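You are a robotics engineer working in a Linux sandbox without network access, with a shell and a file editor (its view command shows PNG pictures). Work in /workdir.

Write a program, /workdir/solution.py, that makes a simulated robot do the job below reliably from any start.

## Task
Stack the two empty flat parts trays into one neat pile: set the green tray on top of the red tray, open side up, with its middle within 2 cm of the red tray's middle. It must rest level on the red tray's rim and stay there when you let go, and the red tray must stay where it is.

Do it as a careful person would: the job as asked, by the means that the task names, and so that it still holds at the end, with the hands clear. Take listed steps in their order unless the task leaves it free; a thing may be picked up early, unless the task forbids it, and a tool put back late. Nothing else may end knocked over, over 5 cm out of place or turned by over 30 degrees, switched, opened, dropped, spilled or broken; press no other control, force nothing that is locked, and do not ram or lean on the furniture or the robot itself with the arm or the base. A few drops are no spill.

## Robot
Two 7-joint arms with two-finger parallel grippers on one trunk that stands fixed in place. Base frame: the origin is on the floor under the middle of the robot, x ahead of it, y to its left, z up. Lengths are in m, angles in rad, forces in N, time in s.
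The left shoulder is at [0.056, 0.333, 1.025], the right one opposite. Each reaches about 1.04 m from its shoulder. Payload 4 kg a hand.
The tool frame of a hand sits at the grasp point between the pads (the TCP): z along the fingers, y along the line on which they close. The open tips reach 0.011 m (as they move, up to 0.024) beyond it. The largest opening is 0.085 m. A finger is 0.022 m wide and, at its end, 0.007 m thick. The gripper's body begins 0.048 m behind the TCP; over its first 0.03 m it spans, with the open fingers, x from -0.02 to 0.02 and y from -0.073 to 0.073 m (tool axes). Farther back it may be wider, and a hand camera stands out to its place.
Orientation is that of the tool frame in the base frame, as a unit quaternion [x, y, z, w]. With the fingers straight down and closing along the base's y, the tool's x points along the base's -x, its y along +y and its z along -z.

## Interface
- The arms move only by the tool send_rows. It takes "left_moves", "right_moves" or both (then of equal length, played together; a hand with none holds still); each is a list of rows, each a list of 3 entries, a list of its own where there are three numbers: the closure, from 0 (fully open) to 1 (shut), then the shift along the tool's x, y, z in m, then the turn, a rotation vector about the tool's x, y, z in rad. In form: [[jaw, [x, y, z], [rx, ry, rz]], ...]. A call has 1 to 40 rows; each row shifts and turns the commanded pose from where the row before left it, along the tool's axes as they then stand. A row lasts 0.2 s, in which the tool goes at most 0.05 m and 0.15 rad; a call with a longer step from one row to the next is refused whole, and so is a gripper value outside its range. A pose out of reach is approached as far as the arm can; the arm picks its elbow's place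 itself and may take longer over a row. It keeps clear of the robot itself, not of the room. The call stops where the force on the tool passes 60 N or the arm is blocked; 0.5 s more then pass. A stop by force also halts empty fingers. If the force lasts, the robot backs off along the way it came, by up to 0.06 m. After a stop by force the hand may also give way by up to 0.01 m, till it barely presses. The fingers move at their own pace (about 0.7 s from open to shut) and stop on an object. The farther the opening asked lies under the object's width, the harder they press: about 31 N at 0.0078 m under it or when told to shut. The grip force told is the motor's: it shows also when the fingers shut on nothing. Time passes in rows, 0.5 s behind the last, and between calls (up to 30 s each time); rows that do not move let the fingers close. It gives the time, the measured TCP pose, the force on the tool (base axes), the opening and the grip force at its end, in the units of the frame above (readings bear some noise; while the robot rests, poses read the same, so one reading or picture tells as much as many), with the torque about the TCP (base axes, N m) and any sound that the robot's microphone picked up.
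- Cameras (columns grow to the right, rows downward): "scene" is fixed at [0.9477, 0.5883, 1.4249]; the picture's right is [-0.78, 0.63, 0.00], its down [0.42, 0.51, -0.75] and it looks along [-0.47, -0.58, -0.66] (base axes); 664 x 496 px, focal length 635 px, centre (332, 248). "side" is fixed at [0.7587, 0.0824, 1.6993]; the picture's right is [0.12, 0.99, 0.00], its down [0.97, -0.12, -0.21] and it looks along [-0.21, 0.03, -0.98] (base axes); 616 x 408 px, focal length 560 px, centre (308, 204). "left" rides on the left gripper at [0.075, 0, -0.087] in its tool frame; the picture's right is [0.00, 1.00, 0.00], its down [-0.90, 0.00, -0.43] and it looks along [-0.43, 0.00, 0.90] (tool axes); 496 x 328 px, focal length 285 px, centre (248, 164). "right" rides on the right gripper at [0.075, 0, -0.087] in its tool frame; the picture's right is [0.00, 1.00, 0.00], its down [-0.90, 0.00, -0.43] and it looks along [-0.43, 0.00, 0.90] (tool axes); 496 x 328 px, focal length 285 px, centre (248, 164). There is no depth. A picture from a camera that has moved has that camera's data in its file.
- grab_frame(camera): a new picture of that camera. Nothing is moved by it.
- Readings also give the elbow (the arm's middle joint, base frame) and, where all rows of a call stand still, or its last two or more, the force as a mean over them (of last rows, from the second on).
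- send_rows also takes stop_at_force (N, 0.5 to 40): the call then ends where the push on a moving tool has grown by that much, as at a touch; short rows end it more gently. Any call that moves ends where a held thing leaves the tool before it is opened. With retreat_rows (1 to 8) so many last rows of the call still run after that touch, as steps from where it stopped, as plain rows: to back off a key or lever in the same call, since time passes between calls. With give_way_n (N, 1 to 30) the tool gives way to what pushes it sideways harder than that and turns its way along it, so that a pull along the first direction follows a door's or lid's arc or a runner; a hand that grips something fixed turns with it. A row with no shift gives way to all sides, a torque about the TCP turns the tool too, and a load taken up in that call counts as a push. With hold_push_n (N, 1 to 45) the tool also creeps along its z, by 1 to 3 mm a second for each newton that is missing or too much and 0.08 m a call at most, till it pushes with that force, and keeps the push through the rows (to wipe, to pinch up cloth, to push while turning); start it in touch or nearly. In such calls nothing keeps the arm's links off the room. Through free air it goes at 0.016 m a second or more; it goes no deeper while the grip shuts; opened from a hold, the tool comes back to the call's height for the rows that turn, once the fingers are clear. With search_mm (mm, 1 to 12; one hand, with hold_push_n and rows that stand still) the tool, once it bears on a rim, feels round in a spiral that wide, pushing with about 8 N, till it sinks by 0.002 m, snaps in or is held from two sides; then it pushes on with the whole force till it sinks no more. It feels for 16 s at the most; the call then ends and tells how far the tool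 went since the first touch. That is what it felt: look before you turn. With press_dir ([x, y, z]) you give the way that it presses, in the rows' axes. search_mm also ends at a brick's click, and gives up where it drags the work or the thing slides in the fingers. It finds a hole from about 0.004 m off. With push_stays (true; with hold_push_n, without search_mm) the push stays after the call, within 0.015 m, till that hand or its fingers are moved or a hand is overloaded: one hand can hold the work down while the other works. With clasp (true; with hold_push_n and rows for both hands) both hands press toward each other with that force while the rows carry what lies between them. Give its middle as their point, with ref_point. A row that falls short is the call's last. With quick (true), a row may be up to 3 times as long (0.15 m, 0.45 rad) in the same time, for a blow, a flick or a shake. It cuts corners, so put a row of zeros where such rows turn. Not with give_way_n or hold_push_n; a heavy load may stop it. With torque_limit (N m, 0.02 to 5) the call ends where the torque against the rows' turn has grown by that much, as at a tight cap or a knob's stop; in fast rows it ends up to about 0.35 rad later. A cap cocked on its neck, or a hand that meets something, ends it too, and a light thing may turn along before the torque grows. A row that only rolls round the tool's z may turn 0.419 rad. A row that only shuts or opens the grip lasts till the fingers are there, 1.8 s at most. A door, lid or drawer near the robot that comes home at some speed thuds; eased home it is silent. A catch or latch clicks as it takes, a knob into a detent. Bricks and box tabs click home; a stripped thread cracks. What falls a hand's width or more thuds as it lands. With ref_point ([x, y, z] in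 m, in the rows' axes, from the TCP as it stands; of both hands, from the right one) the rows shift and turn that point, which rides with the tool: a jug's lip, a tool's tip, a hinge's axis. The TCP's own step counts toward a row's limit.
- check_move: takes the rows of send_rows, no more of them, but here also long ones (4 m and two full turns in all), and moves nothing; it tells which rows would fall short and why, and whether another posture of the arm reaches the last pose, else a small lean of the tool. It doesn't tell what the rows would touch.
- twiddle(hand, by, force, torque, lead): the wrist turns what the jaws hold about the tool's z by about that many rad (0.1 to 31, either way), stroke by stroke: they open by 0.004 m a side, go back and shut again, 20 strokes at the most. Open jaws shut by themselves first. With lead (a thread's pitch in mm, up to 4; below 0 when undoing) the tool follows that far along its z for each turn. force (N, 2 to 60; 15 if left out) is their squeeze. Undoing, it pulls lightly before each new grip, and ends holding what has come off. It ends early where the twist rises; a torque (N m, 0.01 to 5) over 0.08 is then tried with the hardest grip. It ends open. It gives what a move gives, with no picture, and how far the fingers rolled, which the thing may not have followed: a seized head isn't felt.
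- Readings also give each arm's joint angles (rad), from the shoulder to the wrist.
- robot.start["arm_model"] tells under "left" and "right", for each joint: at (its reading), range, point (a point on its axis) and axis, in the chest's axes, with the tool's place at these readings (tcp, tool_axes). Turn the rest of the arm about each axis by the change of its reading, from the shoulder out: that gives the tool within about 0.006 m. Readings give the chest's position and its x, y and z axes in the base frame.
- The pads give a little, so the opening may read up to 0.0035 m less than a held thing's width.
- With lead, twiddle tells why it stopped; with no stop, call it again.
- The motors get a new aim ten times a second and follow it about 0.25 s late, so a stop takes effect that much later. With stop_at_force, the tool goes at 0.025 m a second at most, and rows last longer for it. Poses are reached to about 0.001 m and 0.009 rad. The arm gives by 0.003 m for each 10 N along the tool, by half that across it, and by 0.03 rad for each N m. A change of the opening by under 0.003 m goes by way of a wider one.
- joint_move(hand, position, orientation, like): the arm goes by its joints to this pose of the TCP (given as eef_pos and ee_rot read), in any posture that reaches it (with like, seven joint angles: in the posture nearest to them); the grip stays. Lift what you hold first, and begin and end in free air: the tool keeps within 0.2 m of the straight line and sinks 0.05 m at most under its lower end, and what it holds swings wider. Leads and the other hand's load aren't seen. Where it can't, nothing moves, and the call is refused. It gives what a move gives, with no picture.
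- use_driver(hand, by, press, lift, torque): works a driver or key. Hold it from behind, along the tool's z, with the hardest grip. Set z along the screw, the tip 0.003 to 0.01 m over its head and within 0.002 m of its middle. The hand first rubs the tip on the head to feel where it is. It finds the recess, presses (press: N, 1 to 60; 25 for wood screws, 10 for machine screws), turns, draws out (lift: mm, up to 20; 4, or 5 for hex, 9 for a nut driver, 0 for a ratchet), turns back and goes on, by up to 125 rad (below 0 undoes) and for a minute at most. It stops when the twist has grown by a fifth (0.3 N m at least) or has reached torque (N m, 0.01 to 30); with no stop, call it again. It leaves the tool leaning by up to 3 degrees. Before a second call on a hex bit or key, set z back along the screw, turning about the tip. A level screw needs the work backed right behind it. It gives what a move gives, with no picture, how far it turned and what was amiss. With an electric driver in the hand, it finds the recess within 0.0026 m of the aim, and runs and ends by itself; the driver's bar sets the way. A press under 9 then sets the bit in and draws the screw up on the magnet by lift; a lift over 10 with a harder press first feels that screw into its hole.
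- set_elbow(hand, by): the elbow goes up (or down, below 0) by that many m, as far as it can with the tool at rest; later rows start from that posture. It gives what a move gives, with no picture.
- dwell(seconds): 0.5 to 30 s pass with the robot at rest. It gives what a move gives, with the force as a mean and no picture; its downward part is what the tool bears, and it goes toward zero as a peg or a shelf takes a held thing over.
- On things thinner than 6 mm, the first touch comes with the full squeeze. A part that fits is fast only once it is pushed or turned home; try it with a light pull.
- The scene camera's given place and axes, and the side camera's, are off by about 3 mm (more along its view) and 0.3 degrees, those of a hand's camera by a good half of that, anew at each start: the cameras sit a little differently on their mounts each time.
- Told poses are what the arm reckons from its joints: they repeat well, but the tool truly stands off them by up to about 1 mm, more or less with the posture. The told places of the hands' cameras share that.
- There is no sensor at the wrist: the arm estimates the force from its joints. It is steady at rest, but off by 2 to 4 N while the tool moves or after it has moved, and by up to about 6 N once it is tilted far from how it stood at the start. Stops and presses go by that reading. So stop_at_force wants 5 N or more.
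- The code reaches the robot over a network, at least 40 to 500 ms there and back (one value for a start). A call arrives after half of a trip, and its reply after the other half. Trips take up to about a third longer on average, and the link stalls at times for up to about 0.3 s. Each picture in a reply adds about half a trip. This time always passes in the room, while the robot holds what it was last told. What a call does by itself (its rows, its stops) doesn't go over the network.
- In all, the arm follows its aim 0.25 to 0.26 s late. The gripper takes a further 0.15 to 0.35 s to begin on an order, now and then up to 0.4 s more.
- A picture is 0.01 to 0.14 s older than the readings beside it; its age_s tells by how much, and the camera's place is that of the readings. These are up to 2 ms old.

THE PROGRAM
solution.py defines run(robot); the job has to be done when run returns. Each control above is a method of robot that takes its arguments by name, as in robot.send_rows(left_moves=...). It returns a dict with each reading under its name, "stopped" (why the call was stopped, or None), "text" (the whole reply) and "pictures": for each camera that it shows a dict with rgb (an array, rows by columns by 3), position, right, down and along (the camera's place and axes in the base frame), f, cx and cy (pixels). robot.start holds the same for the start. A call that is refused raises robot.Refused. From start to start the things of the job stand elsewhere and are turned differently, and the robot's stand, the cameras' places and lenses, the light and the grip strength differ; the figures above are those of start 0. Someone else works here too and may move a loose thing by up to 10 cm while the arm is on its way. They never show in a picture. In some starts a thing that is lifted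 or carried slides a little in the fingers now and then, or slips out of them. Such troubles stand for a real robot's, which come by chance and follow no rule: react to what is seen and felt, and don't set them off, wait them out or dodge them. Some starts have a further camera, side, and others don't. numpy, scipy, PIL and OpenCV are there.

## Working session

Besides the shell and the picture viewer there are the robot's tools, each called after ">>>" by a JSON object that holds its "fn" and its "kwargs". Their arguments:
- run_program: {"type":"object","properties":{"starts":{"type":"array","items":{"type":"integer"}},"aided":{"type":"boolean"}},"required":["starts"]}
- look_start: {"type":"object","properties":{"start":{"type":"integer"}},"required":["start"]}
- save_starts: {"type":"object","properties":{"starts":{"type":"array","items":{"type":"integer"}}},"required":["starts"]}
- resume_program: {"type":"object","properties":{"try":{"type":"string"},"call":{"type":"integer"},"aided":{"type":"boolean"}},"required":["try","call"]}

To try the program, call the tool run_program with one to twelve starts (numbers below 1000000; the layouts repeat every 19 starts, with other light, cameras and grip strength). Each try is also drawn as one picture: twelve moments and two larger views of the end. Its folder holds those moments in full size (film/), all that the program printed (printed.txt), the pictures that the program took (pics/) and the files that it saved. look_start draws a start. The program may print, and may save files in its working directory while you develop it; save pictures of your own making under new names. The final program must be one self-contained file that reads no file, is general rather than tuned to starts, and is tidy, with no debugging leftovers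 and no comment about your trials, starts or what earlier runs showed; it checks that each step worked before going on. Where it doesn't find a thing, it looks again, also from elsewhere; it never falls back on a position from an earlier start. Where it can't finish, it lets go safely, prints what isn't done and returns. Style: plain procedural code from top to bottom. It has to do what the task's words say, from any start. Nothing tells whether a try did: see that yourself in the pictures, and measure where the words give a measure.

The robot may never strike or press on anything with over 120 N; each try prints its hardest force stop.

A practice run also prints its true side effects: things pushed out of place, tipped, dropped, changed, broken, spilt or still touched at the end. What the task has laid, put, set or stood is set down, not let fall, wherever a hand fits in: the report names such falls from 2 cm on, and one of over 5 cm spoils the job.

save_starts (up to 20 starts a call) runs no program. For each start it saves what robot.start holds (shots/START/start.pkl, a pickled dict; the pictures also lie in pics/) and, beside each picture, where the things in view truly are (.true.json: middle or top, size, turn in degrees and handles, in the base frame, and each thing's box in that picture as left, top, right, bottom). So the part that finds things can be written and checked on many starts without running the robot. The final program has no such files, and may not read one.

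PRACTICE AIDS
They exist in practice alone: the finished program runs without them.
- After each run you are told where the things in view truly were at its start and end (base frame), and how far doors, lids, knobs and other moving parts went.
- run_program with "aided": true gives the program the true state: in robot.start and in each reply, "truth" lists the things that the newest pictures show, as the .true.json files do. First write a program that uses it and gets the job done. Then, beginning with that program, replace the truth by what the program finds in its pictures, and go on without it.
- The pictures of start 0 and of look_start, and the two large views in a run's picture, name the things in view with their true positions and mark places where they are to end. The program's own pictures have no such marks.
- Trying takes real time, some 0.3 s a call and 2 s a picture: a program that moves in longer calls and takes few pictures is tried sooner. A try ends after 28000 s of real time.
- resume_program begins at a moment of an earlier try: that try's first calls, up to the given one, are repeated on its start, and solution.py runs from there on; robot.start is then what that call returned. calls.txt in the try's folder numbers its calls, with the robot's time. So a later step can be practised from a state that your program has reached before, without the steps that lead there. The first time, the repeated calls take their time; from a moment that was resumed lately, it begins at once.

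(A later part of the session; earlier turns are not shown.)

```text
SNAP beside [([0.732, 0.24, 0.854], 10.0, 0), ([0.773, 0.196, 0.811], -170.0, 0)]
>> send_rows 33.4 None [] 0.0027 29.7 [-2.6, -1.8, -0.7] [0.866, 1.166, 0.506, 0.747, -0.133, 0.67, -0.543] [([0.774, 0.195, 0.844], 10.0, 0), ([0.773, 0.196, 0.811], -170.0, 0)]
SNAP over [([0.774, 0.195, 0.845], 10.0, 0), ([0.773, 0.196, 0.811], -170.0, 0)]
>> send_rows 37.0 stopped in row 9 (right hand): the force on the tool changed by as much as was asked; the commanded pose now lies on the row's line, as far along as the tool got [] 0.0027 29.3 [-1.7, -2.1, 2.5] [0.873, 1.185, 0.515, 0.744, -0.129, 0.665, -0.562] [([0.773, 0.196, 0.833], 10.0, 0), ([0.773, 0.196, 0.811], -170.0, 0)]
>> send_rows 38.3 None [] 0.0261 0.0 [-1.1, -1.3, 0.8] [0.873, 1.185, 0.515, 0.744, -0.129, 0.663, -0.562] [([0.773, 0.196, 0.833], 10.0, 0), ([0.773, 0.196, 0.811], -170.0, 0)]
>> send_rows 39.8 None [] 0.0261 0.1 [-2.7, -1.7, 0.9] [0.864, 1.147, 0.511, 0.709, -0.124, 0.73, -0.546] [([0.773, 0.196, 0.833], 10.0, 0), ([0.773, 0.196, 0.811], -170.0, 0)]
>> send_rows 41.6 None [] 0.0849 0.1 [-3.0, -1.0, 0.4] [1.019, 0.915, 0.552, 1.07, -0.077, 0.627, -0.572] [([0.773, 0.196, 0.833], 10.0, 0), ([0.773, 0.196, 0.811], -170.0, 0)]
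SNAP end [([0.773, 0.196, 0.833], 10.0, 0), ([0.773, 0.196, 0.811], -170.0, 0)]

start 14: the program ran to its end; ended at 0 s after 0 calls; force stops 0; side effects: none; picture: runs/003_start14/film.png
truly, at the start (base frame, m): pass tray middle [0.824, -0.171, 0.811], turned -65.0 degrees; reject tray middle [0.83, 0.082, 0.811], turned -114.0 degrees; duster middle [0.77, -0.489, 0.804], its own corners [[0.676, -0.414, 0.801], [0.687, -0.583, 0.801], [0.866, -0.57, 0.801], [0.853, -0.407, 0.801]], 95% lying open
truly, at the end (base frame, m): pass tray middle [0.824, -0.171, 0.811], turned -65.0 degrees; reject tray middle [0.83, 0.082, 0.811], turned -114.0 degrees; duster middle [0.77, -0.489, 0.804], its own corners [[0.676, -0.414, 0.801], [0.687, -0.583, 0.801], [0.866, -0.57, 0.801], [0.853, -0.407, 0.801]], 95% lying open

start 15: the program ran to its end; ended at 39 s after 31 calls; force stops 0; side effects: none; picture: runs/003_start15/film.png
truly, at the start (base frame, m): pass tray middle [0.93, 0.054, 0.811], turned -65.0 degrees; reject tray middle [0.762, 0.173, 0.811], turned -37.0 degrees
truly, at the end (base frame, m): pass tray middle [0.762, 0.173, 0.833], turned -37.0 degrees; reject tray middle [0.762, 0.173, 0.811], turned -37.0 degrees; micro plug middle [0.978, 0.206, 0.802], turned -93.0 degrees; zip bag middle [1.008, 0.218, 0.803], its own corners [[0.962, 0.25, 0.804], [0.958, 0.192, 0.805], [1.052, 0.186, 0.802], [1.056, 0.244, 0.805]], 100% lying open; charging lead middle [1.007, 0.22, 0.801]; USB plug middle [1.018, 0.224, 0.803], turned -124.0 degrees; arm card middle [1.032, 0.076, 0.801], turned -88.0 degrees; arm card middle [0.997, 0.334, 0.804], turned 177.0 degrees; white clockwise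 motor pod middle [1.078, 0.202, 0.816], turned -63.0 degrees
truly, parts that move: guide cover turns from 0 (shut) to 178 (open) degrees: -0 at the start, -0 to -0 on the way, -0 at the end; propeller turns from 0 (shut) to 360 (open) degrees: 1.3 at the start, 1.3 to 1.3 on the way, 1.3 at the end
.0, 0.833, -1.031] [([0.93, 0.054, 0.811], -65.0, 0), ([0.762, 0.173, 0.811], -37.0, 0)]
SNAP hover [([0.93, 0.054, 0.811], -65.0, 0), ([0.762, 0.173, 0.811], -37.0, 0)]
>> send_rows 18.2 None [] 0.034 0.0 [-1.3, 1.4, 2.3] [0.593, 1.312, 0.688, 0.478, -0.037, 0.922, -0.981] [([0.93, 0.054, 0.811], -65.0, 0), ([0.762, 0.173, 0.811], -37.0, 0)]
SNAP near [([0.93, 0.054, 0.811], -65.0, 0), ([0.762, 0.173, 0.811], -37.0, 0)]
>> send_rows 21.3 None [] 0.034 0.1 [-2.4, -0.2, 2.9] [0.602, 1.36, 0.698, 0.497, -0.03, 0.869, -1.018] [([0.93, 0.054, 0.811], -65.0, 0), ([0.762, 0.173, 0.811], -37.0, 0)]
>> send_rows 22.8 None [] 0.0027 29.6 [-1.8, -0.4, 1.5] [0.602, 1.36, 0.696, 0.499, -0.03, 0.869, -1.019] [([0.93, 0.054, 0.811], -65.0, 0), ([0.762, 0.173, 0.811], -37.0, 0)]
>> send_rows 24.1 None [] 0.0027 30.1 [-2.9, 0.4, 0.4] [0.588, 1.307, 0.681, 0.469, -0.033, 0.932, -0.981] [([0.93, 0.055, 0.853], -65.0, 0), ([0.762, 0.173, 0.811], -37.0, 0)]
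SNAP lifted [([0.93, 0.054, 0.854], -65.0, 0), ([0.762, 0.173, 0.811], -37.0, 0)]
>> send_rows 27.3 None [] 0.0027 29.7 [-3.1, -1.3, -0.2] [0.929, 1.182, 0.908, 0.991, -0.038, 1.052, -1.436] [([0.78, 0.114, 0.853], -37.0, 0), ([0.762, 0.173, 0.811], -37.0, 0)]
SNAP beside [([0.781, 0.114, 0.853], -37.0, 0), ([0.762, 0.173, 0.811], -37.0, 0)]
>> send_rows 29.6 None [] 0.0027 30.0 [-4.3, -0.6, 0.4] [0.941, 1.101, 0.911, 1.264, -0.019, 0.827, -1.393] [([0.762, 0.174, 0.845], -37.0, 0), ([0.762, 0.173, 0.811], -37.0, 0)]
SNAP over [([0.762, 0.174, 0.845], -37.0, 0), ([0.762, 0.173, 0.811], -37.0, 0)]
>> send_rows 32.9 stopped in row 9 (left hand): the force on the tool changed by as much as was asked; the commanded pose now lies on the row's line, as far along as the tool got [] 0.0027 29.9 [-4.2, -0.1, 2.8] [0.941, 1.127, 0.911, 1.257, -0.024, 0.827, -1.412] [([0.762, 0.173, 0.833], -37.0, 0), ([0.762, 0.173, 0.811], -37.0, 0)]
>> send_rows 34.2 None [] 0.0258 0.0 [-3.6, -0.2, 2.0] [0.941, 1.127, 0.911, 1.257, -0.024, 0.827, -1.412] [([0.762, 0.173, 0.833], -37.0, 0), ([0.762, 0.173, 0.811], -37.0, 0)]
>> send_rows 35.9 None [] 0.0258 0.0 [-4.3, -2.0, 1.7] [0.939, 1.075, 0.92, 1.23, -0.007, 0.887, -1.375] [([0.762, 0.173, 0.833], -37.0, 0), ([0.762, 0.173, 0.811], -37.0, 0)]
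>> send_rows 37.6 None [] 0.0853 0.0 [-3.4, -1.2, 0.6] [1.096, 1.0, 0.955, 1.218, 0.017, 1.047, -1.433] [([0.762, 0.173, 0.833], -37.0, 0), ([0.762, 0.173, 0.811], -37.0, 0)]
SNAP end [([0.762, 0.173, 0.833], -37.0, 0), ([0.762, 0.173, 0.811], -37.0, 0)]

start 17: the program ran to its end; ended at 32 s after 31 calls; force stops 0; side effects: none; picture: runs/003_start17/film.png
truly, at the start (base frame, m): pass tray middle [0.743, -0.241, 0.811], turned -65.0 degrees; reject tray middle [0.726, 0.308, 0.811], turned 3.0 degrees; duster middle [0.72, -0.489, 0.804], its own corners [[0.626, -0.414, 0.801], [0.636, -0.584, 0.801], [0.816, -0.57, 0.801], [0.803, -0.407, 0.801]], 95% lying open
truly, at the end (base frame, m): pass tray middle [0.725, 0.308, 0.833], turned 3.0 degrees; reject tray middle [0.726, 0.308, 0.811], turned 3.0 degrees; micro plug middle [0.878, 0.206, 0.802], turned -93.0 degrees; arm card middle [0.897, 0.334, 0.804], turned 177.0 degrees; zip bag middle [0.908, 0.218, 0.803], its own corners [[0.862, 0.25, 0.804], [0.858, 0.192, 0.805], [0.952, 0.186, 0.802], [0.956, 0.244, 0.805]], 100% lying open; charging lead middle [0.907, 0.22, 0.801]; USB plug middle [0.918, 0.224, 0.803], turned -124.0 degrees; guide cover middle [0.96, 0.34, 0.803], turned to -0.0 degrees (shut 0.0, open 178.0); build guide middle [0.96, 0.34, 0.802], turned -86.0 degrees; white clockwise motor pod middle [0.978, 0.202, 0.816], turned -63.0 degrees; parts list middle [0.965, 0.339, 0.8], its own corners [[0.887, 0.387, 0.8], [0.894, 0.28, 0.8], [1.044, 0.29, 0.8], [1.036, 0.398, 0.8]], 100% lying open; black anticlockwise motor pod middle [0.989, 0.266, 0.821], turned 87.0 degrees; arm card middle [0.932, 0.075, 0.801], turned -88.0 degrees; duster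 middle [0.72, -0.489, 0.804], its own corners [[0.626, -0.414, 0.801], [0.636, -0.584, 0.801], [0.816, -0.57, 0.801], [0.803, -0.407, 0.801]], 95% lying open; arm card middle [0.991, 0.331, 0.806], turned 180.0 degrees; arm card middle [0.997, 0.341, 0.804], turned -180.0 degrees
truly, parts that move: throttle dial turns from 0 (shut) to 120 (open) degrees: 0 at the start, 0 to 0 on the way, 0 at the end; charger mode slider slides from 0 (shut) to 32 (open) mm: 0 at the start, 0 to 0 on the way, 0 at the end; charger start key slides from 0 (shut) to 2 (open) mm: -0 at the start, -0 to -0 on the way, -0 at the end; top drawer unit drawer slides from 0 (shut) to 355 (open) mm: 0 at the start, 0 to 0 on the way, 0 at the end; thrust stand switch turns from 0 (shut) to 24 (open) degrees: 0 at the start, 0 to 0 on the way, 0 at the end; guide cover turns from 0 (shut) to 178 (open) degrees: -0 at the start, -0 to -0 on the way, -0 at the end
0.5] [0.421, 1.002, -0.466, 0.866, 0.115, 0.789, 0.496] [([0.743, -0.241, 0.811], -65.0, 0), ([0.726, 0.308, 0.811], 3.0, 0)]
SNAP hover [([0.743, -0.241, 0.811], -65.0, 0), ([0.726, 0.308, 0.811], 3.0, 0)]
>> send_rows 11.7 None [] 0.0344 0.1 [-1.5, 1.9, 0.6] [0.546, 1.244, -0.429, 0.508, 0.129, 0.873, 0.497] [([0.743, -0.241, 0.811], -65.0, 0), ([0.726, 0.308, 0.811], 3.0, 0)]
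SNAP near [([0.743, -0.241, 0.811], -65.0, 0), ([0.726, 0.308, 0.811], 3.0, 0)]
>> send_rows 14.2 None [] 0.0344 0.1 [-1.3, 1.0, -0.1] [0.543, 1.281, -0.429, 0.538, 0.129, 0.81, 0.511] [([0.743, -0.241, 0.811], -65.0, 0), ([0.726, 0.308, 0.811], 3.0, 0)]
>> send_rows 15.6 None [] 0.0029 28.4 [-1.3, 0.9, -0.4] [0.543, 1.281, -0.429, 0.538, 0.129, 0.81, 0.511] [([0.743, -0.241, 0.811], -65.0, 0), ([0.726, 0.308, 0.811], 3.0, 0)]
>> send_rows 16.8 None [] 0.0029 28.3 [-0.4, 1.3, -1.9] [0.553, 1.253, -0.429, 0.456, 0.124, 0.925, 0.51] [([0.743, -0.241, 0.852], -65.0, 1), ([0.726, 0.308, 0.811], 3.0, 0)]
SNAP lifted [([0.743, -0.241, 0.852], -65.0, 0), ([0.726, 0.308, 0.811], 3.0, 0)]
>> send_rows 22.4 None [] 0.0029 27.6 [0.6, -2.1, -2.0] [0.122, 0.625, 0.108, 1.815, -0.044, 0.091, -0.072] [([0.694, 0.356, 0.848], 3.0, 1), ([0.726, 0.308, 0.811], 3.0, 0)]
SNAP beside [([0.694, 0.356, 0.848], 3.0, 1), ([0.726, 0.308, 0.811], 3.0, 0)]
>> send_rows 24.1 None [] 0.0029 28.0 [-0.8, -0.1, -1.3] [0.281, 0.7, 0.209, 1.689, -0.07, 0.161, -0.143] [([0.725, 0.308, 0.842], 3.0, 1), ([0.726, 0.308, 0.811], 3.0, 0)]
SNAP over [([0.725, 0.307, 0.842], 2.0, 1), ([0.726, 0.308, 0.811], 3.0, 0)]
>> send_rows 26.8 stopped in row 8 (left hand): the force on the tool changed by as much as was asked; the commanded pose now lies on the row's line, as far along as the tool got [] 0.0029 27.7 [-0.8, -0.3, 0.8] [0.274, 0.717, 0.201, 1.684, -0.075, 0.155, -0.147] [([0.726, 0.308, 0.833], 3.0, 0), ([0.726, 0.308, 0.811], 3.0, 0)]
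>> send_rows 28.2 None [] 0.026 0.0 [-0.9, -0.4, -0.3] [0.274, 0.717, 0.201, 1.684, -0.075, 0.155, -0.147] [([0.725, 0.308, 0.833], 3.0, 0), ([0.726, 0.308, 0.811], 3.0, 0)]
>> send_rows 29.6 None [] 0.026 0.0 [-1.6, -1.4, -2.0] [0.284, 0.66, 0.215, 1.67, -0.066, 0.22, -0.141] [([0.725, 0.308, 0.833], 3.0, 0), ([0.726, 0.308, 0.811], 3.0, 0)]
>> send_rows 31.3 None [] 0.0851 0.0 [-0.1, -0.4, -2.4] [0.408, 0.442, 0.312, 1.834, -0.03, 0.281, -0.19] [([0.725, 0.308, 0.833], 3.0, 0), ([0.726, 0.308, 0.811], 3.0, 0)]
SNAP end [([0.725, 0.308, 0.833], 3.0, 0), ([0.726, 0.308, 0.811], 3.0, 0)]

start 18: the program ran to its end; ended at 28 s after 31 calls; force stops 0; side effects: none; picture: runs/003_start18/film.png
truly, at the start (base frame, m): pass tray middle [0.887, 0.01, 0.811], turned -65.0 degrees; reject tray middle [0.751, -0.055, 0.811], turned 101.0 degrees; duster middle [0.77, -0.539, 0.804], its own corners [[0.676, -0.464, 0.801], [0.686, -0.634, 0.801], [0.866, -0.62, 0.801], [0.853, -0.457, 0.801]], 95% lying open
truly, at the end (base frame, m): pass tray middle [0.877, 0.004, 0.811], turned -64.0 degrees; reject tray middle [0.751, -0.055, 0.811], turned 101.0 degrees; arm card middle [0.982, 0.025, 0.801], turned -88.0 degrees; zip bag middle [0.958, 0.168, 0.803], its own corners [[0.912, 0.2, 0.804], [0.908, 0.142, 0.805], [1.002, 0.136, 0.802], [1.006, 0.194, 0.805]], 100% lying open; charging lead middle [0.957, 0.17, 0.801]; USB plug middle [0.968, 0.174, 0.803], turned -124.0 degrees; white clockwise motor pod middle [1.028, 0.152, 0.816], turned -63.0 degrees; arm card middle [0.947, 0.284, 0.804], turned 177.0 degrees; propeller middle [1.036, 0.173, 0.821], turned to 0.0 degrees (shut 0.0, open 360.0); duster middle [0.77, -0.539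, 0.804], its own corners [[0.676, -0.464, 0.801], [0.686, -0.634, 0.801], [0.866, -0.62, 0.801], [0.853, -0.457, 0.801]], 95% lying open; black anticlockwise motor pod middle [1.039, 0.216, 0.821], turned 87.0 degrees; guide cover middle [1.01, 0.29, 0.803], turned to -0.0 degrees (shut 0.0, open 178.0); build guide middle [1.01, 0.29, 0.802], turned -86.0 degrees; propeller middle [1.051, 0.234, 0.806], turned to 1.3 degrees (shut 0.0, open 360.0); thrust stand middle [1.08, -0.13, 0.846], turned -90.0 degrees; flight cell middle [0.968, -0.296, 0.804], turned -7.0 degrees
truly, parts that move: propeller turns from 0 (shut) to 360 (open) degrees: 0 at the start, 0 to 0 on the way, 0 at the end; propeller turns from 0 (shut) to 360 (open) degrees: 0 at the start, 0 to 0 on the way, 0 at the end; propeller turns from 0 (shut) to 360 (open) degrees: 1.3 at the start, 1.3 to 1.3 on the way, 1.3 at the end; guide cover turns from 0 (shut) to 178 (open) degrees: -0 at the start, -0 to -0 on the way, -0 at the end
9, -1.8, 0.6] [-0.173, 1.154, -0.784, 0.857, 0.026, 0.831, 1.07] [([0.887, 0.01, 0.811], -65.0, 0), ([0.751, -0.055, 0.811], 101.0, 0)]
SNAP hover [([0.887, 0.01, 0.811], -65.0, 0), ([0.751, -0.055, 0.811], 101.0, 0)]
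>> send_rows 11.8 None [] 0.034 0.1 [-1.9, -1.5, 0.0] [0.038, 1.325, -0.723, 0.532, 0.049, 0.901, 1.031] [([0.887, 0.01, 0.811], -65.0, 0), ([0.751, -0.055, 0.811], 101.0, 0)]
SNAP near [([0.887, 0.01, 0.811], -65.0, 0), ([0.751, -0.055, 0.811], 101.0, 0)]
>> send_rows 14.2 None [] 0.034 0.0 [-0.5, 0.8, 0.3] [0.038, 1.372, -0.726, 0.538, 0.045, 0.857, 1.063] [([0.887, 0.01, 0.811], -65.0, 0), ([0.751, -0.055, 0.811], 101.0, 0)]
>> send_rows 15.6 None [] 0.0029 30.9 [-2.3, -0.6, 0.3] [0.038, 1.372, -0.724, 0.539, 0.045, 0.855, 1.063] [([0.887, 0.01, 0.811], -65.0, 0), ([0.751, -0.055, 0.811], 101.0, 0)]
>> send_rows 16.8 None [] 0.0068 1.3 [-1.9, -0.7, -0.4] [0.045, 1.319, -0.716, 0.513, 0.044, 0.92, 1.025] [([0.884, 0.009, 0.837], -65.0, 19), ([0.751, -0.055, 0.811], 101.0, 0)]
SNAP lifted [([0.877, 0.004, 0.811], -64.0, 0), ([0.751, -0.055, 0.811], 101.0, 0)]
>> send_rows 17.9 stopped in row 2 (left hand): the held thing left the tool; the commanded pose is now the measured one [] 0.0 29.2 [-0.2, -1.5, -0.2] [0.045, 1.316, -0.714, 0.522, 0.04, 0.915, 1.026] [([0.877, 0.004, 0.811], -64.0, 0), ([0.751, -0.055, 0.811], 101.0, 0)]
SNAP beside [([0.877, 0.004, 0.811], -64.0, 0), ([0.751, -0.055, 0.811], 101.0, 0)]
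>> send_rows 20.5 None [] 0.0 29.4 [-1.5, -0.1, -0.2] [-0.047, 1.168, -0.812, 1.068, 0.033, 0.681, 1.154] [([0.877, 0.004, 0.811], -64.0, 0), ([0.751, -0.055, 0.811], 101.0, 0)]
SNAP over [([0.877, 0.004, 0.811], -64.0, 0), ([0.751, -0.055, 0.811], 101.0, 0)]
>> send_rows 23.3 None [] 0.0 28.9 [-1.1, -0.9, 0.0] [-0.047, 1.201, -0.815, 1.061, 0.038, 0.672, 1.176] [([0.877, 0.004, 0.811], -64.0, 0), ([0.751, -0.055, 0.811], 101.0, 0)]
>> send_rows 24.7 None [] 0.0259 0.1 [-0.5, -0.7, 1.1] [-0.047, 1.201, -0.815, 1.061, 0.038, 0.672, 1.176] [([0.877, 0.004, 0.811], -64.0, 0), ([0.751, -0.055, 0.811], 101.0, 0)]
>> send_rows 26.3 None [] 0.0259 0.0 [-1.9, 0.0, 0.4] [-0.04, 1.138, -0.812, 1.033, 0.028, 0.744, 1.133] [([0.877, 0.004, 0.811], -64.0, 0), ([0.751, -0.055, 0.811], 101.0, 0)]
>> send_rows 28.0 None [] 0.0851 0.1 [-0.2, -0.3, -0.4] [-0.23, 1.019, -0.871, 1.176, 0.0, 0.794, 1.182] [([0.877, 0.004, 0.811], -64.0, 0), ([0.751, -0.055, 0.811], 101.0, 0)]
SNAP end [([0.877, 0.004, 0.811], -64.0, 0), ([0.751, -0.055, 0.811], 101.0, 0)]
```

```bash
cd /workdir; python3 -c "
import pickle
from PIL import Image
im=Image.new('RGB',(496*4,328*5))
for j,i in enumerate([0,3,15,12,10]):
    log=pickle.load(open(f'runs/003_start{i}/log.pkl','rb'))
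    for k,e in enumerate([l for l in log if l['tag'] in('near','beside','over','end')]):
        im.paste(Image.fromarray(e['pics'][e['hand']]['rgb']),(k*496,j*328))
im.save('pics/hand.png')
im=Image.new('RGB',(496*4,370*3))
for j,i in enumerate([0,3,4,6,7,8,10,12,15,17]):
    log=pickle.load(open(f'runs/003_start{i}/log.pkl','rb'))
    e=[l for l in log if l['tag']=='beside'][0]
    im.paste(Image.fromarray(e['pics']['scene']['rgb']).resize((496,370)),(j%4*496,j//4*370))
im.save('pics/sc.png')
"; for i in 0 3 4 6 7 8 10 12 15 17 18; do head -1 runs/003_start$i/printed.txt | sed 's/np.float64//g'; done
```

```text
((0.2606288221018044), 'left', 3, 1, (0.17453292519943295), 0)
((0.37049886227783824), 'left', 2, -1, (0.08726646259971647), 3.141592653589793)
((0.8675212873195934), 'left', 2, -1, (0.6108652381980153), 0)
((0.8571825921493555), 'left', 3, 1, (0.6981317007977318), 0)
((0.44483044560296037), 'left', 3, 1, (0.4363323129985824), 3.141592653589793)
((0.6232926575933758), 'left', 3, 1, (0.6108652381980153), 0)
((0.48560830086024365), 'right', 2, -1, (0.17453292519943295), 0)
((0.7875715813967802), 'right', 3, 1, (0.6981317007977318), 3.141592653589793)
((1.0409513269639428), 'left', 2, -1, (0.7853981633974483), 0)
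((0.6807982897357003), 'left', 3, 1, (0.6108652381980153), 0)
((0.801315307847728), 'left', 3, 1, (0.7853981633974483), 3.141592653589793)
```

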